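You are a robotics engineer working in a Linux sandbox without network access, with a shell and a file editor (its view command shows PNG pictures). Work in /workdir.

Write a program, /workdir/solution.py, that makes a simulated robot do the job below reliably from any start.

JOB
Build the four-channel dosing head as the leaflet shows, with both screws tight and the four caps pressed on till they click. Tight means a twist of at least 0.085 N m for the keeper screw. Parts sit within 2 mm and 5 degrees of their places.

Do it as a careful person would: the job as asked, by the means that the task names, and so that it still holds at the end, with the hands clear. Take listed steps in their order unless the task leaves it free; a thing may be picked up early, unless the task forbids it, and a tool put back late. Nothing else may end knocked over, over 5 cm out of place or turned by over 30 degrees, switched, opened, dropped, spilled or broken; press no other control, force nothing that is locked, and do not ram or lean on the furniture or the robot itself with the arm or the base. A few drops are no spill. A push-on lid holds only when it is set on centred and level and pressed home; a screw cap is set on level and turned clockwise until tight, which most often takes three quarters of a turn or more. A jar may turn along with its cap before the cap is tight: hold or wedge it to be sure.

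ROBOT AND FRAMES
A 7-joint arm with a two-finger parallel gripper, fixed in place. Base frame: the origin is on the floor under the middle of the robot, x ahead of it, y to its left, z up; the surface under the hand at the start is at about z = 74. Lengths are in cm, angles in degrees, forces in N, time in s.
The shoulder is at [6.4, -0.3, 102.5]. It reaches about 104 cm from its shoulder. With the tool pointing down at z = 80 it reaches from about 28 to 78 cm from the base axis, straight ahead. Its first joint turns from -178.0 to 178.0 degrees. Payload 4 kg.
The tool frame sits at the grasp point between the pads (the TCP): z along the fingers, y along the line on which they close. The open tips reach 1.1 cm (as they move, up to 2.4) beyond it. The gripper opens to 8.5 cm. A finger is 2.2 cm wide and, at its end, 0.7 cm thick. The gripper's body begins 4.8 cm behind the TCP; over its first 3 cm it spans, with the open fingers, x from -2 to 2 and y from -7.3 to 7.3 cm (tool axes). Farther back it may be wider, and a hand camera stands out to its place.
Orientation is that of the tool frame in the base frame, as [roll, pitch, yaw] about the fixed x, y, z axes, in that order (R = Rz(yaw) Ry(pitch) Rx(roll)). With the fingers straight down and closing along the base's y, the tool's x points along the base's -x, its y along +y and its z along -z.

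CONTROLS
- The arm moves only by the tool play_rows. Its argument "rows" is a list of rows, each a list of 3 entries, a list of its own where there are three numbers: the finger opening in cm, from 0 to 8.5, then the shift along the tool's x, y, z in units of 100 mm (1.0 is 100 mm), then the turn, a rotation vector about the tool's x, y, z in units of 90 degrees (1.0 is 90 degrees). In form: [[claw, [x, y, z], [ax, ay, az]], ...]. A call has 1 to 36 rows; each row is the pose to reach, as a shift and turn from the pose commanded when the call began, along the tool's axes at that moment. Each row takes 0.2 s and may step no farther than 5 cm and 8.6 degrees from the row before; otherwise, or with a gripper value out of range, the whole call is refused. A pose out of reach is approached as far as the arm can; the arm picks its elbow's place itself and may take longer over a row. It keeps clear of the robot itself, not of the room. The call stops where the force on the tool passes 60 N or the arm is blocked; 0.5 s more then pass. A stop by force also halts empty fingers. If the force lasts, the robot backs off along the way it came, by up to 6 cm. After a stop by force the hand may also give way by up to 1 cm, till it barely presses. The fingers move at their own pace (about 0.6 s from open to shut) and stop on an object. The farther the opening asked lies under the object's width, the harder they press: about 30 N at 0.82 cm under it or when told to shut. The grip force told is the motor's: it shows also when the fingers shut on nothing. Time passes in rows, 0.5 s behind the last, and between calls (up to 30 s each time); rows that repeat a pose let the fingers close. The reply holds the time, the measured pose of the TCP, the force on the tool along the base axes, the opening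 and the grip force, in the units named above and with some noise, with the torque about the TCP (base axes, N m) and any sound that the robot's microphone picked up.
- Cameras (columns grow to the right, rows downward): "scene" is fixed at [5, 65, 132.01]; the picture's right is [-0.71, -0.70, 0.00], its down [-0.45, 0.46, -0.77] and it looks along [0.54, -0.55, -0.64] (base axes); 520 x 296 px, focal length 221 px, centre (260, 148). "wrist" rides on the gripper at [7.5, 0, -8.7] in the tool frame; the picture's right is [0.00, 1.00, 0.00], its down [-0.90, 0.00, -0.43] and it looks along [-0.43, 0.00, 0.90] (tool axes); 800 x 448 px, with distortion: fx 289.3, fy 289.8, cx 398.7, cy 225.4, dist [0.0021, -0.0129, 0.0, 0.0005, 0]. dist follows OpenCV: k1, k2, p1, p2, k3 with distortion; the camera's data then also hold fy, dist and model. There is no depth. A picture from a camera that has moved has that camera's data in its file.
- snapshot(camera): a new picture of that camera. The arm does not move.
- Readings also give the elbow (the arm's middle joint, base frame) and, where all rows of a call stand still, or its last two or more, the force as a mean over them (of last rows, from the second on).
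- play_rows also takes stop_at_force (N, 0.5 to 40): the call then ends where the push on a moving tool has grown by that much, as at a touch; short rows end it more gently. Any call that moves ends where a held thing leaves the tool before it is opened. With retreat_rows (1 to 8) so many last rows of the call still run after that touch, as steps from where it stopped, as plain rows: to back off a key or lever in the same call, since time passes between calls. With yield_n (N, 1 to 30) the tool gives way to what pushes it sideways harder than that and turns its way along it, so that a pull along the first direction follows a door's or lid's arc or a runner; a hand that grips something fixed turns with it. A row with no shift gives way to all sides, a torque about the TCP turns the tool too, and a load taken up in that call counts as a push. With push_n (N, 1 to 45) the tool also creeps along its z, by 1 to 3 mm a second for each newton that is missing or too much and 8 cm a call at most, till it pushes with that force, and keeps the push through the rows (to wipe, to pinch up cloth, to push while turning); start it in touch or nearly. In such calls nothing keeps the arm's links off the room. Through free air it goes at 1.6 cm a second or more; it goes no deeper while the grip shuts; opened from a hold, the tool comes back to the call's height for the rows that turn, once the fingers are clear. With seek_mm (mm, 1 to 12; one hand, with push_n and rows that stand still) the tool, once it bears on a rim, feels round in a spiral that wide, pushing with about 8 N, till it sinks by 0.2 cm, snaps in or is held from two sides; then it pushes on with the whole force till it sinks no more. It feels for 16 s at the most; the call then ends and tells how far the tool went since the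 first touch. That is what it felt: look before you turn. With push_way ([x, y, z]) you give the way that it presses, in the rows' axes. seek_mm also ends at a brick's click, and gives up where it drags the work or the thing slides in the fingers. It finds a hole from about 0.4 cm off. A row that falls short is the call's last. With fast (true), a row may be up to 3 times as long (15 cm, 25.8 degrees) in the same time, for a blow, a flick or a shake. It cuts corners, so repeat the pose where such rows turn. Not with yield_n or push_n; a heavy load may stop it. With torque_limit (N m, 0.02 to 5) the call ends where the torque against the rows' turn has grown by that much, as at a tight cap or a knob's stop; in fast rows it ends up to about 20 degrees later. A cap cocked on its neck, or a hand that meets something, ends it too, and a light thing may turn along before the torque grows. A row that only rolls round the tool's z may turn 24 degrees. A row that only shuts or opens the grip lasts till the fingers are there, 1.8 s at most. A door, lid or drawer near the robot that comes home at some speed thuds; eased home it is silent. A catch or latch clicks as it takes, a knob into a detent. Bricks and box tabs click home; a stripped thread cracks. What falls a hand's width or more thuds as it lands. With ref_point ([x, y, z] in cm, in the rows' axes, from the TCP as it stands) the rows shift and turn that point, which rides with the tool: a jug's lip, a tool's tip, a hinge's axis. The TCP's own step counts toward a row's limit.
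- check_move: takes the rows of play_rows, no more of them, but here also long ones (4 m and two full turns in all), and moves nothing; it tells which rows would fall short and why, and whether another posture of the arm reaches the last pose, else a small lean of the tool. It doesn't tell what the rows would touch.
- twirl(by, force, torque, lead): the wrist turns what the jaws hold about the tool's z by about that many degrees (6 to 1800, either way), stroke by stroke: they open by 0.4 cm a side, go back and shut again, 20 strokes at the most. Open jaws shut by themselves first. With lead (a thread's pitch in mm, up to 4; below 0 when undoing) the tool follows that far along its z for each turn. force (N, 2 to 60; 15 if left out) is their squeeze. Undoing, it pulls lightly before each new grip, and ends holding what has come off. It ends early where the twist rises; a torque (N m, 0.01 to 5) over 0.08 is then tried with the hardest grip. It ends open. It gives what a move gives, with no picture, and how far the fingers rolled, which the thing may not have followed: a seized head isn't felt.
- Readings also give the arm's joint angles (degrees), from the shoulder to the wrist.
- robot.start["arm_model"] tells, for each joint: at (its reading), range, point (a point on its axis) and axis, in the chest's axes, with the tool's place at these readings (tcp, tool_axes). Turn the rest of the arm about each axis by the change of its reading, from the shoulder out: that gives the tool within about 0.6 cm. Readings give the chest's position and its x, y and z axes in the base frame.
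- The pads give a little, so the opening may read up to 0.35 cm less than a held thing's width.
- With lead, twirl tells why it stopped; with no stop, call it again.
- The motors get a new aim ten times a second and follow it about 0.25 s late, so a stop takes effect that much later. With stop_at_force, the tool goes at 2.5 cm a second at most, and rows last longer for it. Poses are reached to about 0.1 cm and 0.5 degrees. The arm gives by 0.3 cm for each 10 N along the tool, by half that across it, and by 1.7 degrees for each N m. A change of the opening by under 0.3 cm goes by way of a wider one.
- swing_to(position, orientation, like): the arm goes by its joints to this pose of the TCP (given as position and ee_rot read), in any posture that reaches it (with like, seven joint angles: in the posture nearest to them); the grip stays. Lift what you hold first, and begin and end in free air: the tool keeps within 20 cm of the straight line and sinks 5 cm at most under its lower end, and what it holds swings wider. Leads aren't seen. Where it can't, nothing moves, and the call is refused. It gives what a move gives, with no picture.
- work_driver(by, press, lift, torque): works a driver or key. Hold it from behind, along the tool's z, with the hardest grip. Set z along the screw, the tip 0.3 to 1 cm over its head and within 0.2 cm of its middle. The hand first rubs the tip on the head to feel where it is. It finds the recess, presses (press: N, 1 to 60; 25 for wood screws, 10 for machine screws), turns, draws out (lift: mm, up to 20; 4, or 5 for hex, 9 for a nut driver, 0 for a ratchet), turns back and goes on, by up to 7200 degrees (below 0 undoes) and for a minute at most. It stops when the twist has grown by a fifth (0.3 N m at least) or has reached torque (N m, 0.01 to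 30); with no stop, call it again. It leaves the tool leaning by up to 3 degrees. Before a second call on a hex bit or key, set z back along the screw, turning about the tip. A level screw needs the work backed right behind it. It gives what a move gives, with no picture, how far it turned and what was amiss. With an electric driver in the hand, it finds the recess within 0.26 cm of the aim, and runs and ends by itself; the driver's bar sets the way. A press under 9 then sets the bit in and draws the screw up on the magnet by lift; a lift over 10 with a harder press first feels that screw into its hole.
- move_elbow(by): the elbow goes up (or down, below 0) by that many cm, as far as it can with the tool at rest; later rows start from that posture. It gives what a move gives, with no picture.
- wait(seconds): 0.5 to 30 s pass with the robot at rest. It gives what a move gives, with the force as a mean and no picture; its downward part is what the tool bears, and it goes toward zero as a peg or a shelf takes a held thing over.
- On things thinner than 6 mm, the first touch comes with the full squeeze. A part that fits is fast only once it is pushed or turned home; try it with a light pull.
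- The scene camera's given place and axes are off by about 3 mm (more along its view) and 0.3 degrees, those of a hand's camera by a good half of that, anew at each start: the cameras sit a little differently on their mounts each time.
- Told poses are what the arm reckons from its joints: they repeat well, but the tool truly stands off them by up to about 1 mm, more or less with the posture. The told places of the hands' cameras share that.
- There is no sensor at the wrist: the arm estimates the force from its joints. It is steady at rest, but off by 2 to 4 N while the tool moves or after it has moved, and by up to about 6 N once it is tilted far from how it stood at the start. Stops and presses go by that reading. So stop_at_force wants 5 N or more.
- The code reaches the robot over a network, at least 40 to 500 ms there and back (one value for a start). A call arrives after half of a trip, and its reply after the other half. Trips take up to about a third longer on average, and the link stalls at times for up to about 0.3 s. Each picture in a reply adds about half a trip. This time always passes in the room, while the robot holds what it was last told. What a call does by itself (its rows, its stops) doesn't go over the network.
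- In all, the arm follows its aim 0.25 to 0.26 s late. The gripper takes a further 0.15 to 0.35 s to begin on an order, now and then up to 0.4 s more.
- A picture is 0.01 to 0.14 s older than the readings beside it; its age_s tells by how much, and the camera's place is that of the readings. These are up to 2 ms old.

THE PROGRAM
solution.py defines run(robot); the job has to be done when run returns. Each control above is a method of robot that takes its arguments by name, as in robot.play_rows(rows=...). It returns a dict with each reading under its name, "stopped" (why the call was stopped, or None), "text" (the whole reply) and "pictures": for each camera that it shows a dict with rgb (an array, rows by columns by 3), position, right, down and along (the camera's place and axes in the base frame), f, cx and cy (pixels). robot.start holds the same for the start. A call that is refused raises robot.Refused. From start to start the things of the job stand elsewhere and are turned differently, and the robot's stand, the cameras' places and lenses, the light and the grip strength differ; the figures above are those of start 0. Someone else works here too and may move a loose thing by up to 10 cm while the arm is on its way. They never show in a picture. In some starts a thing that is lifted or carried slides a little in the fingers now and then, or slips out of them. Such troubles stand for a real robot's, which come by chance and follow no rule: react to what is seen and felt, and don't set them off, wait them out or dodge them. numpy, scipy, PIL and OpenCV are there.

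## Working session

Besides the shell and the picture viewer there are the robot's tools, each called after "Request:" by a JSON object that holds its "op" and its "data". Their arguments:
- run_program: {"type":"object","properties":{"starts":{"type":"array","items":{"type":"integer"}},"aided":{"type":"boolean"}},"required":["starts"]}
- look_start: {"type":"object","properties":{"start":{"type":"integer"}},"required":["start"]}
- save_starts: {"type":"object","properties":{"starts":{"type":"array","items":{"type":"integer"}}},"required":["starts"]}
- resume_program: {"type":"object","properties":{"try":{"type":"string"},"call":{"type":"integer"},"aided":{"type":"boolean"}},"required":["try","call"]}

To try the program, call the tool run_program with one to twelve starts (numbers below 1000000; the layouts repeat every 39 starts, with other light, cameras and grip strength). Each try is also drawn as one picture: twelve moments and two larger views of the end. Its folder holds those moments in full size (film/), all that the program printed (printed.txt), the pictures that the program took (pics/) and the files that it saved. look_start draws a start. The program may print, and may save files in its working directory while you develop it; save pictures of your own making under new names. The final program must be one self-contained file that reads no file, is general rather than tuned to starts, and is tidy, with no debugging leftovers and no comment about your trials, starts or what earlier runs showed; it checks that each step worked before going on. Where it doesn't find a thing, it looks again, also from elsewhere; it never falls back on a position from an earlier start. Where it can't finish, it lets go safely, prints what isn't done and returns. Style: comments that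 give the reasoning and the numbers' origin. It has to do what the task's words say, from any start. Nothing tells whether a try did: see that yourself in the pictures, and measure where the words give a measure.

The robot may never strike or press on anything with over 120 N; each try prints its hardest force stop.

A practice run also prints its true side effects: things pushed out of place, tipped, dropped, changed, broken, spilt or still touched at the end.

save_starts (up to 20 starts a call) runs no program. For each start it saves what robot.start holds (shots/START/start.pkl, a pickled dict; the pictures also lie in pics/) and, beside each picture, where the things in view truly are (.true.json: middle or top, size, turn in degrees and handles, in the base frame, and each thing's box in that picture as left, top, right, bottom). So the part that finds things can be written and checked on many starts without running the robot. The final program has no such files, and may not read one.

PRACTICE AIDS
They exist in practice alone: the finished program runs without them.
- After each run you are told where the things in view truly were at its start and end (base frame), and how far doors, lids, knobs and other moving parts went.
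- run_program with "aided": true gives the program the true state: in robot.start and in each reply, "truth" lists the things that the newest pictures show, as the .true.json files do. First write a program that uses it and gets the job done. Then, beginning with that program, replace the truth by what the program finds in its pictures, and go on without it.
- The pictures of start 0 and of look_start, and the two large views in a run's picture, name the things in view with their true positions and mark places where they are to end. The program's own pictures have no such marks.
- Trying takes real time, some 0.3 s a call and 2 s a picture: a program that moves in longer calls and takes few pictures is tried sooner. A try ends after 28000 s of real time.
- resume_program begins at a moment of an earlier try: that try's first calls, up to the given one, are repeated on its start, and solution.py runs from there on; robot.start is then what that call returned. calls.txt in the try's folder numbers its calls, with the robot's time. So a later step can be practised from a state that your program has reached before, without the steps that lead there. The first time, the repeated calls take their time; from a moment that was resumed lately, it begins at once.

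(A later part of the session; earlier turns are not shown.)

```bash
cd /workdir; cat src/h_cell.py src/i_handle.py
```

```text
# ---------------------------------------------------------------- finding the way about the bench
TRAVEL = 17.5   # over the bench: 2 cm above the stand's rods, the highest thing but the leaflet
CARRY = 5.0     # above any small part, wherever it may have been put since the survey
GOOD_FIT = 0.6  # the share of an outline that must lie on edges; a true fit has 0.8 or more, a false one under 0.4


class Cell:
    """The arm at its bench: where things are, and how to get about between them."""
    STEP = 0.3
    AROUND_STAND = np.moveaxis(np.mgrid[-15:15.1:STEP, -9:9.1:STEP, -9.3:10:STEP], 0, -1)

    def __init__(self, robot):
        self.hand = Hand(robot)
        self.stand = self.bench = self.chart = None
        self.reference = []            # the pictures of an earlier survey, to tell what has moved
        self.mounted = []              # the solids of what is on the stand, in its frame
        self.kind = self.held = None   # what was last gripped, and its frame in the tool's
        self.stand_distance = np.inf
        self.add_to_stand([BASE] + GANTRY)

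    def add_to_stand(self, solids):
        for solid in solids:
            distance = distance_from(solid, self.AROUND_STAND.reshape(-1, 3)).reshape(self.AROUND_STAND.shape[:3])
            self.stand_distance = np.minimum(self.stand_distance, distance)

    def on_stand(self, solids):
        return [self.stand.world(solid) for solid in solids]

    def floor_under(self, point):
        """The height of the bench, or of the stand's base, under a point."""
        x, y, _ = np.abs(self.stand.local(point))
        return self.bench.p[2] + BASE_HEIGHT * (x < BASE[:, 0].max() and y < BASE[:, 1].max())

    def stand_clearance(self, points):
        cells = (self.stand.local(points) - self.AROUND_STAND[0, 0, 0]) / self.STEP
        return ndimage.map_coordinates(self.stand_distance, cells.T, order=1, mode="nearest")

    def clearance(self, points):
        """How far points are from anything that stands on the bench."""
        return np.minimum(self.stand_clearance(points), self.chart.clearance(points) if self.chart else np.inf)

    def room(self, points):
        """How near the nearest of these points comes to anything, the bench included."""
        return min(self.clearance(points).min(), points[:, 2].min() - self.bench.p[2])

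    def crowding(self, pose, gap):
        """A cost for the hand in a pose: under 1 with room to spare, over TOO_TIGHT where it may touch something."""
        fingers, body = pose.world(finger_points(round(gap, 1))), pose.world(body_points(round(gap, 1)))
        return (10 * max(1.5 - self.room(body), 0) ** 2 + 60 * max(0.05 - self.stand_clearance(fingers).min(), 0)
                + 40 * (np.maximum(0.8 - self.clearance(fingers), 0) ** 2).mean())

    def probes(self):
        """Points all over the hand and what it holds, in the tool frame."""
        hand = self.hand
        points = hand_points(max(hand.gap, hand.opening))
        return np.r_[points, self.held.world(self.kind.points)] if hand.holding else points

    def travel(self, goal):
        """Up, across with 1.5 cm to spare, and down to a pose. Parts are carried no higher than need be."""
        hand, probes = self.hand, self.probes()

        def above(pose, height):
            z = self.bench.p[2] + height - (probes @ pose.R.T)[:, 2].min()
            return hand.within_reach(Frame(at_height(pose.p, max(z, pose.p[2])), pose.R))

        for height in np.arange(CARRY if hand.holding else TRAVEL, 32, 1.5):
            start, end = above(hand.pose, height), above(goal, height)
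            across = [start] + hand.arc(start, end) + [end]
            if all(self.room(q.world(probes)) > 1.5 for q in across):
                break
        hand.follow(straight(hand.pose, start, 3.0) + across + straight(end, goal, 2.5) + [goal])

    def way_out(self, pose, probes, ways):
        """Of the shifts out of a tight place, the shortest with room on it and straight up from its end; and that room."""
        def room(way):
            shifts = [way * f for f in (0.3, 0.6, 1.0)] + [way + UP * z for z in np.arange(1.0, 16, 1.5)]
            reached = self.hand.reaches(pose.shifted(way))
            return min([0.8] + [self.clearance(pose.world(probes) + shift).min() for shift in shifts]) - 2 * (not reached)

        way = max(ways, key=lambda way: room(way) - 0.02 * norm(way))
        return way, room(way)

    def find_stand(self):
        """Sweep the bench from well above till the stand shows; returns the picture that shows it."""
        hand = self.hand
        hand.line(Frame(at_height(hand.pose.p, max(hand.pose.p[2], 108)), hand.pose.R))
        for k, (radius, bearing) in enumerate([(58, 30), (58, -10), (58, 70), (58, -50), (46, 10), (46, 50), (46, -30)]):
            pose = camera_at(at_height(hand.shoulder + radius * flat(bearing), 117), bearing, 5)
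            if k == 0:
                hand.straighten(pose)
            else:
                hand.follow(hand.arc(hand.pose, pose) + [pose])
            view = hand.look()
            found = spot_stand(view)
            if found:
                stand, agree = fit([view], found[1], bare_beam_shape, (0.5, 0.5, 0, 0, 0, 2))
                if agree > GOOD_FIT:
                    away = stand.R[:, 1] @ (stand.p - hand.shoulder) > 0
                    self.stand = stand if away else Frame(stand.p, stand.R @ spin(180))
                    self.bench = self.stand.shifted(-UP * BEAM_HEIGHT)
                    return view
        raise Trouble("the stand is nowhere to be seen")

    def calibrate(self):
        """Touch the beam for its height, and learn from pictures all round it how the camera sits on its mount."""
        hand, views = self.hand, [self.find_stand()]
        for yaw in (55, 235):
            self.travel(Frame(self.stand.p + UP * 11, tool_down(self.stand.yaw + yaw)))
            views.append(hand.look())
        self.stand = fit(views, self.stand, bare_beam_shape, (0.5, 0.5, 0.3, 0, 0, 2))[0]
        hand.open(0)
        heights = []
        for yaw in (180, 0):
            # The camera lies along the beam, as it does for most parts; it clears the rods by 2 cm.
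            self.travel(Frame(self.stand.p + UP * (tip_reach(0) + 1.0), tool_down(self.stand.yaw + yaw)))
            views.append(hand.look())
            if not hand.feel(-UP * 1.8, 0.06, 5):
                raise Trouble("the beam is not where it seemed to be")
            heights.append(hand.pose.world([0, 0, tip_reach(0)])[2])
        self.stand = Frame(at_height(self.stand.p, np.mean(heights)), self.stand.R)
        self.stand, agree = fit(views, self.stand, bare_beam_shape, (1, 1, 0, 0, 0, 2), (0.45, 0.2, 0.12), (0.2,) * 6)
        if agree < GOOD_FIT or np.ptp(heights) > 0.25:
            raise Trouble("the pictures and touches of the stand do not agree")
        self.bench = self.stand.shifted(-UP * BEAM_HEIGHT)
        hand.fix = views[0].told.inverse() @ views[0].cam
        dbg("STATE", [self.stand.p.tolist(), self.stand.yaw, hand.fix.p.tolist(), rotvec(hand.fix.R).tolist()], round(agree, 2), np.ptp(heights))  #dbg

    def survey(self, shift=0.0):
        """Chart the bench from two rows of viewpoints, 41 cm over it; shift moves the viewpoints."""
        hand, views = self.hand, []
        hand.opening = WIDE_OPEN
        for x, y in ((-4, 13), (-26, 13), (-28, -9), (-10, -9), (12, -9), (34, -9), (36, 13), (18, 13)):
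            eye = self.bench.world([x + shift, y + shift, 41])
            poses = [camera_at(eye, hand.bearing(eye), pitch) for pitch in range(12, 60, 4)]
            self.travel(next((q for q in poses if hand.reaches(q)), poses[-1]))
            views.append(hand.look())
        hand.call("move_elbow", by=30)   # the elbow strays sideways over many moves
        self.chart = Chart(views, self.bench, self.on_stand(GANTRY + self.mounted))

    def take_stock(self):
        self.survey()
        self.reference = self.chart.views

    def look_at_beam(self):
        view = self.hand.look()
        view.hide(self.on_stand(self.mounted))
        if self.hand.holding:
            view.hide([(self.hand.pose @ self.held).world(solid) for solid in self.kind.solids])
        return view

    def stand_from_here(self):
        """Measure the stand from where the arm now is, which takes out the arm's own error there."""
        shape = beam_shape if self.mounted else bare_beam_shape
        stand, agree = fit([self.look_at_beam()], self.stand, shape, (0.2, 0.2, 0, 0, 0, 0.5), (0.3, 0.15, 0.1))
        dbg("stand", round(agree, 2), self.stand.local(stand.p), round(stand.yaw - self.stand.yaw, 2))  #dbg
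        return stand if agree > GOOD_FIT else None

    def relocate_stand(self):
        """The stand is loose and may have been shifted: look for it anew, from over both ends of the beam."""
        hand, views = self.hand, []
        for side in (-1, 1):
            eye = self.stand.world([side * 5, 0, 30])
            self.travel(hand.within_reach(camera_at(eye, self.stand.yaw + 90 * (1 - side), 10)))
            views.append(self.look_at_beam())
        slack = (0.4, 0.4, 0, 0, 0, 1.5)
        stand, agree = fit(views, self.stand, beam_shape, slack, (0.5, 0.25, 0.15))
        if agree < GOOD_FIT:
            near = np.arange(-10, 10.1, 0.4)
            turned = [Frame(self.stand.p, self.stand.R @ spin(yaw)) for yaw in range(-30, 31, 2)]
            stand, agree = fit(views, search(views, turned, grid(near, near, [0]), beam_shape), beam_shape, slack)
        dbg("relocated", round(agree, 2), self.stand.local(stand.p), round(stand.yaw - self.stand.yaw, 2))  #dbg
        if agree > GOOD_FIT:
            self.stand = stand


# ---------------------------------------------------------------- picking up and putting down
MARGIN = 1.2      # the fingers open this much wider than what they take or leave
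TOO_TIGHT = 8.0   # the crowding of a hand whose body is 0.6 cm from something


class Handler(Cell):
    def __init__(self, robot):
        super().__init__(robot)
        self.source = None      # where the last upright part was taken from
        self.head_seen = None   # how its head showed in the fingers before it was lifted
        self.taken = []         # the places that have been emptied since the last survey

    def grasp_pose(self, kind, part, yaw, pitch, offset):
        """The tool's pose for a grip given in the part's frame, and how far it had to be raised to clear the floor."""
        R = part.R @ tool_down(yaw, pitch)
        # The pads square a slab that is rolled by up to 11 degrees against them, so the hand can stay more level.
        R = R @ turn([-np.clip(np.degrees(np.arcsin(R[2, 1])), -8, 8) * np.sign(R[2, 2]), 0, 0])
        depth = min(kind.depth, kind.floor - HALF_PAD * abs(np.sin(np.radians(pitch))))   # a leaning tip dips with one corner
        tips = part.world([offset, 0, -depth])
        lowest = tips[2] - np.abs(R[2, :2]) @ [HALF_PAD, (kind.width + MARGIN) / 2 + 0.7]
        raised = max(self.floor_under(tips) + 0.03 - lowest, 0)
        return Frame(tips + UP * raised - R[:, 2] * tip_reach(kind.width), R), raised

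    def choose_grip(self, kind, part):
        """The grip that the arm reaches, with the most room round the hand and the least lean."""
        hand, costs = self.hand, {}
        for yaw, pitch, offset in itertools.product(range(0, 360, 10 if kind.round else 180), kind.pitches, kind.offsets):
            pose, raised = self.grasp_pose(kind, part, yaw, pitch, offset)
            over_rod = pitch > 15 and offset * flat(yaw)[0] < 0   # on the stand, such a hand would lean onto a rod
            if hand.reaches(pose) and hand.reaches(pose.shifted(UP * max(kind.stroke + 1, 4))) and not over_rod:
                costs[yaw, pitch, offset] = (self.crowding(pose, kind.width + MARGIN) + 10 * raised + (pitch / 12) ** 2
                                             + abs(offset) / 2 + (hand.posture(pose)[6] / 150) ** 2)
        grip = min(costs, key=costs.get, default=None)
        dbg("grip", grip, costs.get(grip))  #dbg
        return grip if grip and self.room(self.grasp_pose(kind, part, *grip)[0].world(body_points(3.0))) > 0 else None

    def overlook(self, part, grasp):
        """A pose near the grasp from which the camera looks straight down on the part."""
        aside, probes = at_height(part.p - grasp.world(CAMERA), 0), self.probes()
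        for height in range(6, 24, 2):
            pose = self.hand.within_reach(grasp.shifted(aside + UP * height))
            if all(self.room(q.world(probes)) > 1.5 for q in straight(pose, grasp.shifted(UP * height), 2.0) + [pose]):
                break
        return pose

    def resting(self, kind, part):
        """Two pictures give a height to 0.3 cm only; a level part that is so near a known support rests on it."""
        floor = self.floor_under(part.p)
        for z in np.add(kind.rest, [floor] if floor > self.bench.p[2] else [floor, floor + REST_HEIGHT]):
            if abs(part.p[2] - z) < 0.45 and angle(part.R[:, 2], UP) < 6 and abs(part.R[2, 0]) < 0.02:
                return Frame(at_height(part.p, z), spin(part.yaw))
        return part

    def take_hold(self, kind, part, point):
        """Shut the fingers on a point of a part; they centre it and square the part to their pads."""
        held = self.hand.pose.inverse() @ part
        R = held.R @ spin(heading(held.R[1]) - 90) if kind.round else held.R
        pinched = held.world(point) * [1, 0, 1]
        across = np.abs(R[1]).argmax()
        R = shortest_turn(R[:, across], vec(0, np.sign(R[1, across]), 0)) @ R
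        self.kind, self.held, self.head_seen = kind, Frame(pinched - R @ point, R), None
        for view in self.reference:
            view.hide([part.world(solid) for solid in kind.solids])
        return self.hand.grip()

    def pick(self, kind, part):
        """Measure an upright part from close by and take it. Returns False if it is not there like that."""
        hand = self.hand
        self.chart.forget(part.world(kind.points))
        self.taken.append(part.p)
        grip = self.choose_grip(kind, part)
        if grip is None:
            return False
        hand.opening = kind.width + MARGIN
        self.travel(self.overlook(part, self.grasp_pose(kind, part, *grip)[0]))
        above = hand.look()
        part, agree = fit([above], part, kind.shape, kind.slack, (0.6, 0.3, 0.15))
        dbg("above", round(agree, 2), part.p, rotvec(part.R).round(1), "INVERTED" * kind.upside_down([above], part))  #dbg
        if agree < GOOD_FIT or kind.upside_down([above], part):
            return False
        hover = self.grasp_pose(kind, part, *grip)[0].shifted(UP * (3.0 + kind.top / 2))
        over = hand.within_reach(Frame(at_height(hover.p, hand.pose.p[2]), hover.R))
        hand.follow(straight(hand.pose, over, 2.5) + straight(over, hover, 2.5) + [hover])
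        near = hand.look()
        if fit([near], part, kind.shape, kind.slack, (0.3, 0.12))[1] < GOOD_FIT - 0.1:
            dbg("not near", fit([near], part, kind.shape, kind.slack, (0.3, 0.12))[1])  #dbg
            return False
        part = self.resting(kind, fit([above, near], part, kind.shape, kind.slack, (0.3, 0.12))[0])
        truth(kind.name, part)  #dbg
        grasp = self.grasp_pose(kind, part, *grip)[0]
        hand.land(grasp.shifted(UP * (kind.depth + 0.5)), vec(0, 0, 2), 0.09)
        hand.feel(UP * (grasp.p[2] - hand.pose.p[2]), 0.15, 7)
        deep_enough = hand.pose.p[2] - grasp.p[2] < kind.depth / 2
        if not (deep_enough and self.take_hold(kind, part, vec(grip[2], 0, 0)) and -0.4 < hand.gap - kind.width < 0.4):
            dbg("bad grip", deep_enough, hand.gap)  #dbg
            self.release(kind.width)
            return False
        self.source = hand.pose @ self.held
        if kind.long:
            self.head_seen = self.head_shift(hand.look())
        dbg("gripped", hand.gap, self.held.p, self.head_seen, hand.reply["ft_force"])  #dbg
        hand.rise(kind.stroke + 1.0, 1.0)
        return True

    def release(self, width):
        self.hand.open(min(width + MARGIN, WIDE_OPEN))
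        self.hand.rise(4.0, 1.0)

    def head_shift(self, view):
        """How far along its axis the held part's head shows from where it is reckoned to be."""
        part = self.hand.pose @ self.held
        seen, agree = fit([view], part, self.kind.shape, (0, 0, 0.5, 0, 0, 0), (0.6, 0.25, 0.12), swell=2.0)
        return part.local(seen.p)[2] if agree > 0.4 else None

    def inspect(self, goal):
        """Hold a long part over bare wood, turned as for the goal, and measure where its tip is in the fingers."""
        hand, kind, R = self.hand, self.kind, goal.R
        probes, eye = self.probes() @ R.T, R @ CAMERA
        end = self.held.world(grid((-1, 1), (-1, 1), (-1, 0, 2)) + kind.tip) @ R.T
        rays = (end - eye) / np.maximum(eye[2] - end[:, 2:], 3.0)

        def clutter(p):
            behind = [p + eye + rays * (p[2] + eye[2] - self.bench.p[2] - h) for h in (0.3, 2, 4)]
            return (10 * np.maximum(2.0 - self.clearance(np.concatenate(behind)), 0).mean()
                    - 10 * self.chart.bare[self.chart.cell(behind[0])].mean() + (norm(p - hand.pose.p) + norm(p - goal.p) + p[2]) / 25)

        spots = self.bench.world(grid(range(-30, 31, 3), range(-15, 19, 3), np.array([6, 12, 18]) - probes[:, 2].min()))
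        spot = next((p for p in sorted(spots, key=clutter) if hand.reaches(Frame(p, R)) and self.room(p + probes) > 2), None)
        self.travel(goal.shifted(UP * (kind.stroke + 4)) if spot is None else Frame(spot, R))
        view = hand.look()
        was = self.held  #dbg
        if self.head_seen is None:
            # Taken lying, it may sit anyhow between the pads, but not across them.
            axes = np.abs(self.held.R.T)
            slack = np.r_[axes @ (0.25, 0.03, 0.25), axes @ (1, 6, 1)]
            part, agree = fit([view], hand.pose @ self.held, kind.whole_shape, slack, (0.9, 0.5, 0.25, 0.12))
            if agree > GOOD_FIT - 0.15:
                self.held = hand.pose.inverse() @ part
            dbg("whole", round(agree, 2))  #dbg
        else:
            # Taken upright, it can only have slid along its axis and swung about the grip.
            shift = self.head_shift(view)
            self.held = self.held @ Frame(UP * (0 if shift is None else shift - self.head_seen))
        part, agree = fit([view], hand.pose @ self.held, kind.tip_shape, (0, 0, 0, 1, 1.5, 0), (0.4, 0.2, 0.1))
        if agree > GOOD_FIT:
            self.held = hand.pose.inverse() @ part
        dbg("inspected", round(agree, 2), was.local(self.held.p), rotvec(was.R.T @ self.held.R).round(1))  #dbg
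        truth(kind.name, hand.pose @ self.held)  #dbg

    def best_yaw(self, kind, held, target, yaws):
        """The yaw about its own axis at which a held part is best lowered to a target, and the cost of that."""
        hand, gap = self.hand, max(kind.width, self.hand.gap * self.hand.holding) + MARGIN

        def cost(yaw):
            pose = target @ Frame([0, 0, 0], spin(yaw)) @ held.inverse()
            if not (hand.reaches(pose) and hand.reaches(pose.shifted(UP * (kind.stroke + 2)))):
                return np.inf
            return max(self.crowding(pose.shifted(UP * z), gap) for z in (0, 3, 6)) + 0.3 * (hand.posture(pose)[6] / 150) ** 2

        return min((cost(yaw), yaw) for yaw in yaws)[::-1]

    def pose_for(self, target):
        return target @ self.held.inverse()

    def aim_at(self, target, yaws):
        """The target, turned as the held part is best lowered to it."""
        yaw, cost = self.best_yaw(self.kind, self.held, target, yaws)
        dbg("yaw", yaw, round(cost, 2))  #dbg
        if cost == np.inf:
            raise Trouble("the %s cannot be brought to its place in this grip" % self.kind.name)
        return target @ Frame([0, 0, 0], spin(yaw))

    def lower(self, target):
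        """Feel the held part down into a place. Returns whether it got there; if not, it is drawn out again."""
        hand, kind, goal = self.hand, self.kind, self.pose_for(target)

        def short():
            return hand.pose.p[2] - goal.p[2]

        def home():
            return short() < kind.shortfall or hand.clicked

        hand.clicked = False
        hand.land(goal.shifted(UP * (kind.stroke + 0.8)), self.held.world([0, 0, -kind.length]))
        # The edges that it may catch on come within the first 2.8 cm, so that stretch goes slowly.
        if not hand.feel(-UP * min(short() + 0.3, 2.8), 0.08, 6) and short() > 0.3:
            hand.feel(-UP * (short() + 0.3), 0.16, 6)
        dbg("down", round(short(), 2), bool(hand.reply["stopped"]))  #dbg
        for _ in range(2):
            if not home():
                hand.play([hand.pose] * 3, push_n=8, seek_mm=3, push_way=(-hand.pose.R[2]).tolist())
                dbg("seek", round(short(), 2))  #dbg
                hand.feel(-UP * max(short() + 0.3, 0.1), 0.12, 7)
                dbg("down", round(short(), 2), bool(hand.reply["stopped"]))  #dbg
        if home():
            return True
        hand.rise(kind.stroke + 1.5 - short(), 0.5)
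        return False

    def put_back(self, place, yaws):
        """Return the held part to the place where such a part stood."""
        place = self.aim_at(place, yaws)
        if self.kind.long:
            self.inspect(self.pose_for(place))
        self.travel(self.pose_for(place).shifted(UP * (self.kind.stroke + 2.0)))
        if not self.lower(place):
            raise Trouble("the %s would not go back" % self.kind.name)
        self.release(self.hand.gap)
```

```bash
cd /workdir; cat src/j_stray.py src/k_build.py
```

```text
# ---------------------------------------------------------------- parts that have fallen or been moved
Grip = collections.namedtuple("Grip", "cost pose width point")   # the tool's pose, what it spans, the part's pinched point


class Retriever(Handler):
    def __init__(self, robot):
        super().__init__(robot)
        self.astray = False   # whether a part may be somewhere else than the chart has it
        self.destination = None   # where the part that is being fetched has to go

    def obtain(self, kind):
        """Get a part of this kind into the fingers, held so that it can be set in upright."""
        if not self.astray:
            sighted = [part for part in kind.sightings(self.chart) if all(norm((part.p - p)[:2]) > 1.0 for p in self.taken)]
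            if sighted and self.pick(kind, sighted[0]):
                return
        self.astray = True
        for shift in (0, -5, 4):
            self.survey(shift)
            self.taken = []
            for place, way in self.leads(kind, compare=shift == 0)[:6]:
                if self.retrieve(kind, place, way):
                    self.astray = False
                    return
        raise Unfinished("no %s can be found that the hand could take" % kind.name)

    def leads(self, kind, compare):
        """Where such a part may be, as (place, heading): first what is new since the reference survey."""
        chart, mounted = self.chart, self.on_stand(self.mounted)
        shares = [materials(view.rgb)[kind.material] for view in chart.views]
        new = chart.lumps([share * view.changes(old, self.bench.p[2] + 1.5) * compare
                           for share, view, old in zip(shares, chart.views, self.reference)])
        size = np.ptp(kind.points, axis=0).max() + 1.5
        alike = [lump for lump in chart.lumps([share * view.outside(mounted) for share, view in zip(shares, chart.views)])
                 if lump.size < size and lump.place[2] < self.bench.p[2] + 3 and chart.open_bench[chart.cell(lump.place)]]
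        # A lump that is really there gets a vote of 0.75 or more; rays that cross by chance get under 0.7.
        leads = [(lump.place, lump.way) for lump in new if lump.vote > 0.7]
        leads += [(part.world(kind.blob), part.yaw) for part in kind.sightings(chart)[:3]]
        leads += [(lump.place, lump.way) for lump in [lump for lump in new if lump.vote > 0.55][:3] + alike]
        dbg("leads", [(l.place.round(1).tolist(), round(l.vote, 2)) for l in new[:4]], len(alike))  #dbg
        alltruth(kind.name)  #dbg
        return [lead for i, lead in enumerate(leads) if all(norm(lead[0] - other[0]) > 1.0 for other in leads[:i])]

    def viewpoints(self, place):
        """Three poses from which the camera has a clear line to a place, from well different sides."""
        options = []
        for zenith, azimuth, distance in itertools.product((8, 25, 42), range(0, 360, 30), (19, 24, 29)):
            line = flat(azimuth) * np.sin(np.radians(zenith)) + UP * np.cos(np.radians(zenith))
            blocked = max(0.7 - self.clearance(place + np.outer(np.arange(2.8, 16, 0.5), line)).min(), 0)
            # 15 degrees from the fingers' way is the middle of what the camera sees beside them.
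            for yaw, pitch in ((azimuth + 180, 15 + zenith), (azimuth, 15 - zenith)):
                pose = camera_at(place + line * distance, yaw, pitch)
                if self.hand.reaches(pose) and self.room(pose.world(hand_points(WIDE_OPEN))) > 2.0:
                    options.append((4 * blocked + zenith / 100 + distance / 30 + abs(pitch) / 150, line, pose))
        chosen = []
        while options and len(chosen) < 3:
            chosen.append(min(options, key=lambda option: option[0]))
            options = [option for option in options if angle(option[1], chosen[-1][1]) > 28]
        return [pose for _, _, pose in chosen]

    def examine(self, kind, place, way):
        """Look closely at a place; returns the frame of the part that lies there, or None."""
        hand, views = self.hand, []
        hand.opening = WIDE_OPEN
        for pose in self.viewpoints(place):
            self.travel(pose)
            views.append(hand.look())
            views[-1].hide([solid for solid in self.on_stand(GANTRY + self.mounted) if solid[:, 2].max() > place[2] + 1])
        if len(views) < 2:
            return None
        near = np.arange(-1.2, 1.21, 0.3)
        part = search(views, [Frame(place - R @ kind.blob, R) for R in kind.attitudes(way)],
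                      grid(near, near, (-1.0, -0.6, -0.2, 0.2)), kind.whole_shape)
        part, agree = fit(views, part, kind.whole_shape, (0.3, 0.3, 0.3, 6, 6, 10 * (not kind.round)), (0.5, 0.25, 0.12))
        dbg("examined", round(agree, 2), len(views), part.p, part.R[:, 2])  #dbg
        truth(kind.name, part)  #dbg
        return kind.settled(views, part) if agree > GOOD_FIT - 0.15 else None

    def rated(self, part, point, R, at, width, cost):
        """The grip that has a part's point at a place between the pads; None if it is out of reach or has no room."""
        pose, opening = Frame(part.world(point) - R @ at, R), width + MARGIN
        if opening > WIDE_OPEN or not self.hand.reaches(pose):
            return None
        lowest = pose.world(finger_points(round(width, 1)))[:, 2].min()
        pose = pose.shifted(UP * max(self.floor_under(part.world(point)) + 0.08 - lowest, 0))
        crowding = self.crowding(pose, opening)
        return Grip(cost + crowding, pose, width, point) if crowding < TOO_TIGHT else None

    def way_in(self, grip):
        """The way back from just over a grip, along the fingers, to where the hand can come straight down."""
        ways = [-grip.pose.R[:, 2] * distance for distance in (3, 6, 9, 12)]
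        return self.way_out(grip.pose.shifted(UP * 0.8), hand_points(grip.width + MARGIN), ways)

    def first_feasible(self, grips):
        return next((grip for grip in sorted(filter(None, grips), key=lambda grip: grip.cost) if self.way_in(grip)[1] > 0.1), None)

    def righting_grip(self, kind, part):
        """A grip on a lying part's head, leaning toward its tip: it then takes a moderate lean to hold it upright."""
        axis, grips = part.R[:, 2], []
        across = unit(np.cross(axis, UP))
        width = np.ptp(kind.head[0] @ part.R.T @ across)
        for pitch in range(kind.least_pitch, 85, 4):
            R = shortest_turn(unit(at_height(axis, 0)), axis) @ tool_down(heading(-axis), pitch)
            # The axis leaves the pads through their end, as far up it as lets their low corner clear the floor.
            at = vec((kind.width / 2 - 0.05) / np.sin(np.radians(pitch)) - HALF_PAD, 0, tip_reach(width))
            grips.append(self.rated(part, -UP * kind.pinch, R, at, width, abs(pitch - 57) / 10))
        return self.first_feasible(grips)

    def shifting_grip(self, kind, part):
        """Any grip by which a fallen part can be got out and laid down elsewhere."""
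        axis, grips = part.R[:, 2], []
        inverted = axis[2] < -0.9   # then the hand has to turn by a right angle, so it starts from a great lean
        for depth, yaw, pitch in itertools.product(kind.holds, range(0, 360, 15), (55, 59) if inverted else (-24, 0, 20, 40, 55)):
            R, point = tool_down(heading(axis) + yaw, pitch), -UP * depth
            skew = np.degrees(np.arcsin(min(abs(R[:, 1] @ axis), 1)))
            if skew < 47 or skew > 70 and not kind.long:
                # The point lies in the middle of the pads' level chord 0.7 cm above their low corner.
                sin, cos = np.sin(np.radians(abs(pitch) + 0.01)), np.cos(np.radians(pitch))
                along = (min(0.7 * cos / sin, (2 * HALF_PAD - 0.7 * sin) / cos) - 0.7 * sin / cos) / 2
                x, z = np.copysign(1, pitch) * (along * cos + 0.7 * sin - HALF_PAD), along * sin - 0.7 * cos
                spanned = (kind.points - point) @ part.R.T @ R + [x, 0, z]
                width = 2 * np.abs(spanned[(np.abs(spanned[:, 0]) < HALF_PAD + 0.3) & (spanned[:, 2] < 0.5), 1]).max()
                cost = (min(skew, 100 - skew) / 25) ** 2 + abs(pitch) / 40 + 2 * (depth != kind.holds[0])
                grips.append(self.rated(part, point, R, vec(x, 0, z + tip_reach(width)), width, cost))
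        return self.first_feasible(grips)

    def snatch(self, kind, part, grip):
        """Take a fallen part, and draw it out from under whatever is over it."""
        hand, way = self.hand, self.way_in(grip)[0]
        dbg("snatch", round(grip.cost, 2), yaw_and_lean(grip.pose.R), round(grip.width, 2), grip.point, way, np.round(hand.posture(grip.pose)))  #dbg
        hand.opening = grip.width + MARGIN
        self.travel(grip.pose.shifted(UP * 0.8 + way))
        if hand.feel(grip.pose.p + UP * 0.8 - hand.pose.p, 0.3, 9):
            raise Trouble("something is in the way of the fingers")
        # The floor is felt for, as the part's height is known less well; the tips reach farther as they shut.
        growth = (tip_reach(kind.width if grip.width < 5.5 else grip.width) - tip_reach(hand.opening)) * -grip.pose.R[2, 2]
        if hand.feel(grip.pose.p - UP * (0.35 + growth) - hand.pose.p, 0.08, 5):
            hand.rise(0.12 + growth)
            part = part.shifted(UP * np.clip(hand.pose.p[2] - grip.pose.p[2], -0.4, 0.1))
            dbg("touched", hand.pose.p - grip.pose.p)  #dbg
        if not self.take_hold(kind, part, grip.point):
            hand.open(grip.width + MARGIN)
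            raise Trouble("the fingers missed the %s" % kind.name)
        dbg("snatched", hand.gap, hand.reply["ft_force"])  #dbg
        hand.rise(0.7, 0.3)
        back = -flat(yaw_and_lean(hand.pose.R)[0])
        ways = [UP, way] + [turned @ back * distance for turned in map(spin, (0, 45, -45, 180)) for distance in (3, 6, 9)]
        hand.feel(self.way_out(hand.pose, self.probes(), ways)[0], 0.3, 12)
        truth(kind.name, hand.pose @ self.held, look=True)  #dbg

    def free_place(self, rise, usable):
        """The nearest open spot where the held part can be put down with its axis so far above level."""
        hand, kind, chart = self.hand, self.kind, self.chart

        def misfit(pitch):
            return abs(90 - angle(tool_down(0, pitch) @ self.held.R[:, 2], UP) - rise) + abs(pitch) / 100

        pitch = min(range(-45, 66), key=misfit)
        spots = [p for p in chart.points[::12, ::12].reshape(-1, 3) if chart.elbow_room[chart.cell(p)] > 3.5]
        for spot in sorted(spots, key=lambda p: norm(p - hand.pose.p) - 2 * min(chart.elbow_room[chart.cell(p)], 8)):
            for yaw in sorted(range(0, 360, 20), key=lambda yaw: abs(wrap(yaw))):
                R = tool_down(yaw_and_lean(hand.pose.R)[0] + yaw, pitch) @ self.held.R
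                part = Frame(spot - UP * (kind.points @ R.T)[:, 2].min(), R)
                pose = self.pose_for(part)
                if (hand.reaches(pose) and hand.reaches(pose.shifted(UP * 5)) and self.crowding(pose, hand.gap + MARGIN) < 4
                        and chart.elbow_room[chart.cell(part.world(kind.points))].min() > 2 and usable(part)):
                    dbg("free place", self.bench.local(part.p), pitch, np.round(hand.posture(pose)))  #dbg
                    return part
        raise Trouble("there is no room to put the %s down" % kind.name)

    def set_down(self, place):
        self.travel(self.pose_for(place).shifted(UP * 1.8))
        self.hand.feel(-UP * 2.3, 0.08, 5)
        dbg("set down", self.hand.pose.p - self.pose_for(place).p, self.hand.reply["stopped"])  #dbg
        truth(self.kind.name, self.hand.pose @ self.held, look=True)  #dbg
        self.release(self.hand.gap)

    def can_be_righted(self, kind, part):
        """A righting grip; for a long part, one in which it can go straight to its place."""
        grip = self.righting_grip(kind, part)
        if grip and kind.long:
            if self.best_yaw(kind, grip.pose.inverse() @ part, self.destination, range(0, 360, 10))[1] > TOO_TIGHT:
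                return None
        return grip

    def retrieve(self, kind, place, way):
        """Take up the part at a place, however it lies. Returns False if none is there, or none that can be taken.

        A long part is held so that it can go in as it is; a cap or screw is first stood on the bench."""
        part = self.examine(kind, place, way)
        if part is None:
            return False
        for turns in range(6):
            if kind.is_upright(part):
                if self.pick(kind, self.resting(kind, part)):
                    return True
                break
            self.chart.forget(part.world(kind.points))
            # A lying cap shows nothing of which end is open; it is seen once the cap stands.
            ends = [part] + [kind.reversed(part)] * (kind is CAP and turns == 0) if part.R[2, 2] > -0.9 else []
            part, grip = next(((end, grip) for end in ends for grip in [self.can_be_righted(kind, end)] if grip), (part, None))
            if grip:
                self.snatch(kind, part, grip)
                if kind.long:
                    return True
                place = self.free_place(90, lambda part: self.hand.reaches(Frame(part.p + UP * 8, tool_down(self.hand.bearing(part.p)))))
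            else:
                grip = self.shifting_grip(kind, part)
                if grip is None:
                    break
                self.snatch(kind, part, grip)
                place = self.free_place(kind.rise, lambda part: self.can_be_righted(kind, part))
            self.set_down(place)
            part = self.examine(kind, place.world(kind.blob), way)
            if part is None:
                raise Trouble("the %s is not where it was put" % kind.name)
            if kind is CAP and max(abs(part.R[2, 2]), abs(place.R[2, 2])) < 0.5 and part.R[:, 2] @ place.R[:, 2] < 0:
                part = kind.reversed(part)
        if turns:
            raise Trouble("the %s could not be set right" % kind.name)
        return False


# ---------------------------------------------------------------- the build
TIGHT_SCREW = 1.4   # the top of a tight screw over the beam; it sinks 0.6 cm, at 1 mm a turn
ANY_YAW = range(0, 360, 5)


class Build(Retriever):
    def __init__(self, robot):
        super().__init__(robot)
        self.driver_home = None
        self.turned = dict.fromkeys(SCREW_HOLES, 0.0)

    def persist(self, step, *arguments):
        """Do a step; after a trouble get clear and do it again."""
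        trouble = None
        for _ in range(7):
            try:
                if trouble:
                    self.get_clear(isinstance(trouble, Blocked))
                return step(*arguments)
            except Trouble as latest:
                trouble = latest
                print("Trying again:", trouble)
                dbg("TROUBLE", trouble, self.hand.pose.p, self.hand.reply["joint angles"])  #dbg
        raise Unfinished(str(trouble))

    def get_clear(self, untangle):
        hand = self.hand
        self.astray = not hand.holding
        if self.stand is None:
            return
        ways = [UP * 3] + [-hand.pose.R[:, 2] * distance for distance in (3, 6, 9)]
        hand.feel(self.way_out(hand.pose, self.probes(), ways)[0], 0.4, 15)
        if untangle:
            # A swing may sink by 5 cm, so it starts that much above the height of travel.
            hand.feel(UP * max(self.bench.p[2] + TRAVEL + 5 - hand.pose.world(self.probes())[:, 2].min(), 0.5), 0.5, 15)
            pose = hand.within_reach(hand.pose)
            if hand.reaches(pose):
                hand.straighten(pose)

    def seat(self, x, z, stand=None):
        return (stand or self.stand) @ Frame([x, 0, z])

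    def approach(self, place, height):
        """Bring the held part over a place on the stand; returns the place as it shows from there."""
        on_stand = self.stand.inverse() @ place
        for again in (False, True):
            over = self.pose_for(self.stand @ on_stand).shifted(UP * height)
            if over.R[2, 0] < -0.3:
                self.travel(over)   # the camera is beside the beam, too low to measure it
                break
            # A slab would hide the beam: it is held to one side, with the camera over the beam's end.
            aside = 0 if self.kind.along == 2 else 2.5 * over.R[:, 1] + 1.5 * at_height(over.R[:, 0], 0)
            self.travel(over.shifted(aside))
            stand = self.stand_from_here()
            if stand:
                return stand @ on_stand
            if not again:
                self.relocate_stand()
        return self.stand @ on_stand

    def insert(self, kind, x):
        """Fetch a part and let it go in its place."""
        self.destination = self.seat(x, kind.seat)
        if not self.hand.holding:
            self.obtain(kind)
        yaws = ANY_YAW if kind.round else (0, 180)
        for again in (False, True):
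            if again:
                self.relocate_stand()
            place = self.aim_at(self.seat(x, kind.seat), yaws)
            if kind.long:
                self.inspect(self.pose_for(place))
            if self.lower(self.approach(place, kind.stroke + 2.0)):
                self.hand.open(self.hand.gap + 0.9)   # there is little room between the channels
                return
        self.put_back(self.source, yaws)   # a new grip may do better
        raise Trouble("the %s would not go in" % kind.name)

    def press(self, x, height, gap, force):
        """Press on the stand's load with the fingertips; returns how far above a height over the beam they stop."""
        hand = self.hand
        hand.rise(4.0, 1.0)
        hand.opening = gap
        yaw = self.stand.yaw + 180 * (hand.pose.R[:, 0] @ self.stand.R[:, 0] < 0)
        self.travel(Frame(self.stand.world([x, 0, height + 1.9 + tip_reach(gap)]), tool_down(yaw)))
        hand.feel(-UP * 2.6, 0.08, force)
        proud = self.stand.local(hand.pose.world([0, 0, tip_reach(gap)]))[2] - height
        dbg("pressed", round(proud, 2), hand.reply["ft_force"], hand.clicked, "BIG" * int(abs(proud) > 0.2))  #dbg
        hand.rise(1.5, 0.5)
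        return proud

    def mount(self, kind, x):
        """Put a part in, press it home and check its height by that touch."""
        dbg("== mount", kind.name, x)  #dbg
        for _ in range(3):
            self.persist(self.insert, kind, x)
            for force in (kind.press, 2 * kind.press):
                proud = self.persist(self.press, x, kind.seat + kind.top, kind.touch_gap, force)
                # Heights repeat to 0.15 cm; a part that is caught, or a cap that has not clicked, stands 0.5 cm proud.
                if abs(proud) < 0.3:
                    solids = [solid + [x, 0, kind.seat] for solid in kind.solids]
                    self.mounted += solids
                    self.add_to_stand(solids)
                    for view in self.reference:
                        view.hide(self.on_stand(solids))
                    truth(kind.name, self.seat(x, kind.seat), look=True)  #dbg
                    return
            self.astray = True
        raise Unfinished("the %s does not sit right" % kind.name)

    def hold_driver(self):
        """Have the driver in the hand along the tool's axis; a fallen one gets there by way of its holder."""
        self.destination = self.driver_home
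        for _ in range(3):
            if not self.hand.holding:
                self.obtain(DRIVER)
            if self.held.R[2, 2] < -0.99:
                self.driver_home = self.driver_home or self.source
                return
            if self.driver_home is None:
                raise Unfinished("the driver is not in its holder")
            self.put_back(self.driver_home, ANY_YAW)
            self.astray = True
        raise Trouble("the driver will not stand in its holder")

    def drive(self, x, degrees):
        """Turn a screw in till it has gone so many degrees in all, or is tight."""
        hand = self.hand
        self.hold_driver()
        R = tool_down(self.stand.yaw + 90)
        self.inspect(Frame(self.stand.world([x, 0, 12]), R))
        hand.call("move_elbow", by=30)
        tip = self.held.world(DRIVER.tip)
        # The tip is known best across the pads, so a miss is made up for along them.
        for aside in (0.0, 0.22, -0.22):
            top = max(SCREW.seat - self.turned[x] / 3600, TIGHT_SCREW)
            over = Frame(self.stand.world([x, 0, top + 0.7]) - R @ (tip + [aside, 0, 0]), R)
            hand.land(self.pose_for(self.approach(over @ self.held, 2.0)), tip)
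            stopped = None
            while not stopped and self.turned[x] < degrees - 60:
                # 0.15 N m is well over the 0.085 asked for; press and lift are those for hex machine screws.
                stopped = hand.call("work_driver", by=degrees - self.turned[x], press=10, lift=5, torque=0.15)
                self.turned[x] += max(hand.reply["turned"], 0 if stopped else 60)
                dbg("drive", x, stopped, self.turned[x], self.stand.local(hand.pose.world(tip)), yaw_and_lean(hand.pose.R)[1], hand.reply["joint angles"])  #dbg
                level = tool_down(yaw_and_lean(hand.pose.R)[0])
                hand.line(Frame(hand.pose.world(tip) - level @ tip, level))
            hand.rise(2.5, 0.4)
            truth("screw", None, look=True)  #dbg
            if not stopped or "twist has grown" in stopped:
                return bool(stopped)
        raise Trouble("the driver does not take hold of the screw")

    def return_driver(self):
        self.hold_driver()
        same_way = self.best_yaw(DRIVER, self.held, self.driver_home, (0,))[1] < np.inf
        self.put_back(self.driver_home, (0,) if same_way else (180,))
        truth("driver", self.driver_home, look=True)  #dbg

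    def tighten(self):
        """Tighten both screws, and check by their height that the twist came from their seating."""
        dbg("== driver")  #dbg
        first, second = SCREW_HOLES
        # A screw drawn fully down by itself tilts the plate, so the first stops a turn and a half short.
        self.persist(self.drive, first, 1500)
        loose = [second, first]
        for _ in range(3):
            tight = {x: self.persist(self.drive, x, self.turned[x] + 3000) for x in loose}
            self.persist(self.return_driver)
            loose = [x for x in loose if not tight[x] or self.persist(self.press, x, TIGHT_SCREW, 0.0, 6) > 0.2]
            if not loose:
                return
            self.astray = True
        raise Unfinished("a screw will not tighten")

    def steps(self):
        """The leaflet's steps in their order. Each stage begins with a survey that its parts are found in."""
        def stock():
            self.persist(self.take_stock)
            self.taken, self.astray = [], False

        def mounting(kind, x, what):
            return what, functools.partial(self.mount, kind, x)

        channels = list(zip(range(1, 5), CHANNELS, COLOURS))
        return ([(None, functools.partial(self.persist, self.calibrate)), (None, stock)]
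                + [mounting(BARRELS[colour], x, "barrel %d" % n) for n, x, colour in channels]
                + [mounting(PLATE, 0, "keeper plate"), (None, stock)]
                + [mounting(SCREW, x, "screw %d" % n) for n, x in enumerate(SCREW_HOLES, 1)]
                + [("tightening", self.tighten), (None, stock)]
                + [mounting(PLUNGERS[colour], x, "plunger %d" % n) for n, x, colour in channels]
                + [mounting(BAR, 0, "drive bar"), (None, stock)]
                + [mounting(CAP, x, "cap %d" % n) for n, x, _ in channels])

    def withdraw(self):
        """Leave the hand empty and well above the bench."""
        hand = self.hand
        if hand.holding:
            try:
                home = self.driver_home if self.kind is DRIVER else self.source
                self.put_back(home, ANY_YAW if self.kind.round else (0, 180))
            except Trouble:
                if hand.holding:
                    self.set_down(self.free_place(self.kind.rise, lambda part: True))
        if self.stand:
            self.travel(hand.within_reach(Frame(at_height(hand.pose.p, self.bench.p[2] + 32), hand.pose.R)))


def run(robot):
    robot = Spy(robot)  #dbg
    build = Build(robot)
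    steps = build.steps()
    try:
        while steps:
            steps[0][1]()
            steps.pop(0)
    except Unfinished as reason:
        print("Stopped because %s. Not done: %s." % (reason, ", ".join(what for what, _ in steps if what)))
        dbg("GAVE UP", reason)  #dbg
    try:
        build.persist(build.withdraw)
    except Unfinished as reason:
        print("The hand could not be withdrawn:", reason)
```

```bash
cd /workdir; cat dev/mk.py dev/spy.py dev/x1.py; ls dev dev/src_v1
```

```text
import glob,sys,re
src=''.join(open(f).read() for f in sorted(glob.glob('/workdir/src/*.py')))
if 'final' in sys.argv:
    src=''.join(l for l in src.splitlines(True) if not l.rstrip().endswith('#dbg'))
else:
    src+='\n'+open('/workdir/dev/spy.py').read()+'\n'+'\n'.join(a for a in sys.argv[1:] if '=' in a)+'\n'
    for a in sys.argv[1:]:
        if a.endswith('.py'): src+=open('/workdir/dev/'+a).read()
compile(src,'s','exec'); open('/workdir/solution.py','w').write(src); print(len(src.splitlines()),'lines')
import json, pickle
np.set_printoptions(precision=2,suppress=True,linewidth=200)
SKIP_DRIVER=False
SPY=None
class Spy:
    def __init__(s,robot):
        global SPY; SPY=s
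        s.r=robot; s.start=robot.start; s.Refused=robot.Refused; s.last=robot.start; s.T=[]; s.hist=[]; s.n=0; s.calls=0
        s.f=open('log.txt','w'); s.j=open('shots.jsonl','w')
    def __getattr__(s,n):
        def f(**kw):
            r=getattr(s.r,n)(**kw); s.calls+=1
            if n=='snapshot':
                s.T=r.get('truth',[]); s.n+=1; s.hist.append(s.T)
                s.j.write(json.dumps(dict(n=s.n,call=s.calls,truth=s.T,hand={k:s.last[k] for k in ('time','position','ee_rot','finger_gap')}),default=lambda a:np.asarray(a).tolist())+'\n'); s.j.flush()
            else:
                s.last=r
                x=[l for l in r['text'].split('\n') if not l.startswith(('time','position','ee_rot','ft_force','torque:','finger_gap','grip_force','joint','elbow','chest','truth','mean force','turned','stops so far')) and 'as much as was asked' not in l and 'stops so far' not in l]
                if x: dbg('   >',n,' / '.join(x)[:300])
            return r
        return f
def dbg(*a):
    print('%4d c%-3d p%-3d'%(SPY.last['time'],SPY.calls,SPY.n),*a,file=SPY.f,flush=True)
NAMES={'blue':'wide','yellow':'narrow'}
def truth(name,frame,look=False):
    if look and 'truth' in SPY.start: SPY.snapshot(camera='wrist')
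    w=[NAMES.get(x,x) for x in name.split()]
    ts=[t for t in SPY.T if all(x in t['name'] for x in w) and 'holder' not in t['name']]
    if not ts: return
    if frame is None: return dbg('     TRUE',[(t['name'],t['centre'],t['foot_top_z'],t['yaw'],t['tilt']) for t in ts])
    mid={'barrel':-3.85,'plunger':-2.2,'screw':-1.05,'cap':-.75,'plate':-.3,'bar':-.5,'driver':-5.39}[w[-1]]
    c=frame.world([0,0,mid]); t=min(ts,key=lambda t:norm(t['centre']-c))
    R=Rotation.from_euler('xyz',SPY.last['ee_rot'],degrees=True).as_matrix(); e=spin(-heading(R[:,0]))@(np.array(t['centre'])-c)
    dbg('     TRUE-est',e,'top',t['foot_top_z'][1],'tilt',t['tilt'],'vs %.1f'%np.degrees(np.arccos(min(1,frame.R[2,2]))),'BIG'*int(norm(e)>.3))
def alltruth(name):
    w=[NAMES.get(x,x) for x in name.split()]
    dbg('     ALL',{(tuple(t['centre']),tuple(t['foot_top_z']),t['yaw'],t['tilt']) for T in SPY.hist[-8:] for t in T if all(x in t['name'] for x in w) and 'holder' not in t['name']})
def run(robot):
    robot=Spy(robot); b=Build(robot); h=b.hand
    rng=np.random.default_rng(int(robot.start['position'][0]*100))
    b.calibrate(b.find_stand()); b.survey()
    dbg('STATE',b.stand.p.tolist(),b.stand.yaw,h.fix.p.tolist(),rotvec(h.fix.R).tolist())
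    for kind in (CAP,SCREW,CAP,SCREW,CAP,CAP,BARRELS['yellow'],BARRELS['blue'],PLUNGERS['blue'],PLUNGERS['yellow'],DRIVER):
        try:
            part=[p for p in kind.sightings(b.chart)[:4] if all(norm((p.p-q)[:2])>1 for q in b.visited)][0]
            b.visited.append(part.p)
            if not b.try_pick(kind,part): continue
            f=rng.uniform(0,.9); p=h.pose.p*(1-f)+b.stand.p*f
            z=b.bench.p[2]+TRAVEL-(b.load_points()@h.pose.R.T)[:,2].min()
            g=h.within_reach(Frame(at_height(p,z),h.pose.R)); b.travel(g)
            b.kind=None; h.holding=False; h.opening=kind.width+1
            h.play([g.shifted(unit(at_height(b.stand.p-p,0))*2*k) for k in range(1,5)])
            dbg('DROP',kind.name,p,round(f,2))
        except (Trouble,IndexError) as t:
            dbg('trouble',t); b.kind=None; h.grip(4); h.rise(5)
    b.survey()
    T={}
    for S in SPY.hist[-8:]:
        for t in S: T[(t['name'],tuple(t['centre']))]=t
    for t in T.values():
        if t['tilt']>10 or ('cap' in t['name'] or 'screw' in t['name']):
            dbg('LIES',t['name'],t['centre'],t['yaw'],t['tilt'],'in stand',b.bench.local(t['centre']))
            if t['tilt']<10 or t['centre'][2]<70: continue
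            c=np.array(t['centre'])
            for dy,off in ((0,0),(70,9)):
                yaw=h.bearing(c)+dy
                g=h.within_reach(camera_at(at_height(c+flat(yaw)*off,b.bench.p[2]+(27 if abs(b.bench.local(c)[1])<9 and abs(b.bench.local(c)[0])<18 else 22)),yaw,10))
                try: b.travel(g); h.look(); dbg('   looked')
                except Trouble as e: dbg(e); h.rise(5)
dev:
arm0.py
cal.py
crop.py
e1.py
e10.py
e2.py
e3.py
e4.py
e5.py
e6.py
e7.py
e8.py
e9.py
explib.py
fs.py
last.sh
lib.py
mk.py
show.py
slides.py
spy.py
src_v1
st0.py
t1.py
t10.py
t2.py
t3.py
t4.py
t5.py
t6.py
t7.py
t8.py
t9.py
x1.py

dev/src_v1:
a_geom.py
b_view.py
c_fit.py
d_hand.py
e_stand.py
f_chart.py
g_parts.py
h_job.py
i_build.py
```

```bash
cd /workdir; python -m pyflakes solution.py 2>&1 | head; python dev/mk.py; cat dev/last.sh
```

```text
python3.13: No module named pyflakes
1986 lines
ls -d /workdir/runs/* | tail -1
```

Request:
{"op": "run_program", "data": {"starts": [0], "aided": true}}

```text
start 0: the program ran to its end; ended at 1284 s after 377 calls; force stops 0; side effects: none; picture: runs/021_start0/film.png
truly, at the start (base frame, cm): wide syringe barrel middle [44.5, 50.9, 78.2], turned -50.0 degrees; wide plunger middle [71.5, 13.9, 78.6], turned -38.0 degrees; narrow syringe barrel middle [39.6, 56.7, 78.2], turned -50.0 degrees; narrow plunger middle [65.5, 18.6, 78.6], turned -38.0 degrees; narrow syringe barrel middle [42.0, 53.8, 78.2], turned -50.0 degrees; narrow plunger middle [68.5, 16.3, 78.6], turned -38.0 degrees; wide syringe barrel middle [46.9, 48.0, 78.2], turned -50.0 degrees; wide plunger middle [74.5, 11.6, 78.6], turned -38.0 degrees; keeper plate middle [22.4, 40.4, 74.3], turned -44.0 degrees; drive bar middle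 [32.7, 21.7, 75.7], turned -27.0 degrees; retaining cap middle [55.6, -1.2, 74.7], turned -174.0 degrees; retaining cap middle [52.3, 5.4, 74.7], turned 97.0 degrees; retaining cap middle [63.7, 28.9, 74.7], turned 117.0 degrees; retaining cap middle [43.4, 13.7, 74.7], turned 46.0 degrees; keeper screw middle [50.7, 42.1, 75.0], turned 21.0 degrees; head stand middle [44.9, 30.8, 81.8], turned -45.0 degrees
truly, at the end (base frame, cm): narrow syringe barrel middle [45.9, 29.7, 81.0], turned -19.0 degrees; narrow plunger middle [65.5, 18.6, 78.6], turned -38.0 degrees; narrow syringe barrel middle [43.8, 31.9, 81.0], turned -19.0 degrees; narrow plunger middle [68.5, 16.3, 78.6], turned -38.0 degrees; wide syringe barrel middle [48.1, 27.6, 81.1], turned 160.0 degrees; keeper plate middle [44.8, 30.8, 83.9], turned 135.0 degrees; drive bar middle [32.7, 21.7, 75.7], turned -27.0 degrees; retaining cap middle [55.6, -1.2, 74.7], turned -174.0 degrees; retaining cap middle [52.3, 5.4, 74.7], turned 97.0 degrees; retaining cap middle [63.7, 28.9, 74.7], turned 117.0 degrees; retaining cap middle [43.4, 13.7, 74.7], turned 46.0 degrees; keeper screw middle [49.8, 25.9, 84.0], turned -133.0 degrees; head stand middle [44.9, 30.8, 81.8], turned -45.0 degrees; green hex driver middle [61.4, 11.2, 79.7], turned 42.0 degrees; screw holder middle [58.8, 14.3, 75.7], turned -49.0 degrees; plate rest middle [32.7, 21.7, 74.6], turned -27.0 degrees
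Stopped because a screw will not tighten. Not done: tightening, plunger 1, plunger 2, plunger 3, plunger 4, drive bar, cap 1, cap 2, cap 3, cap 4.
```

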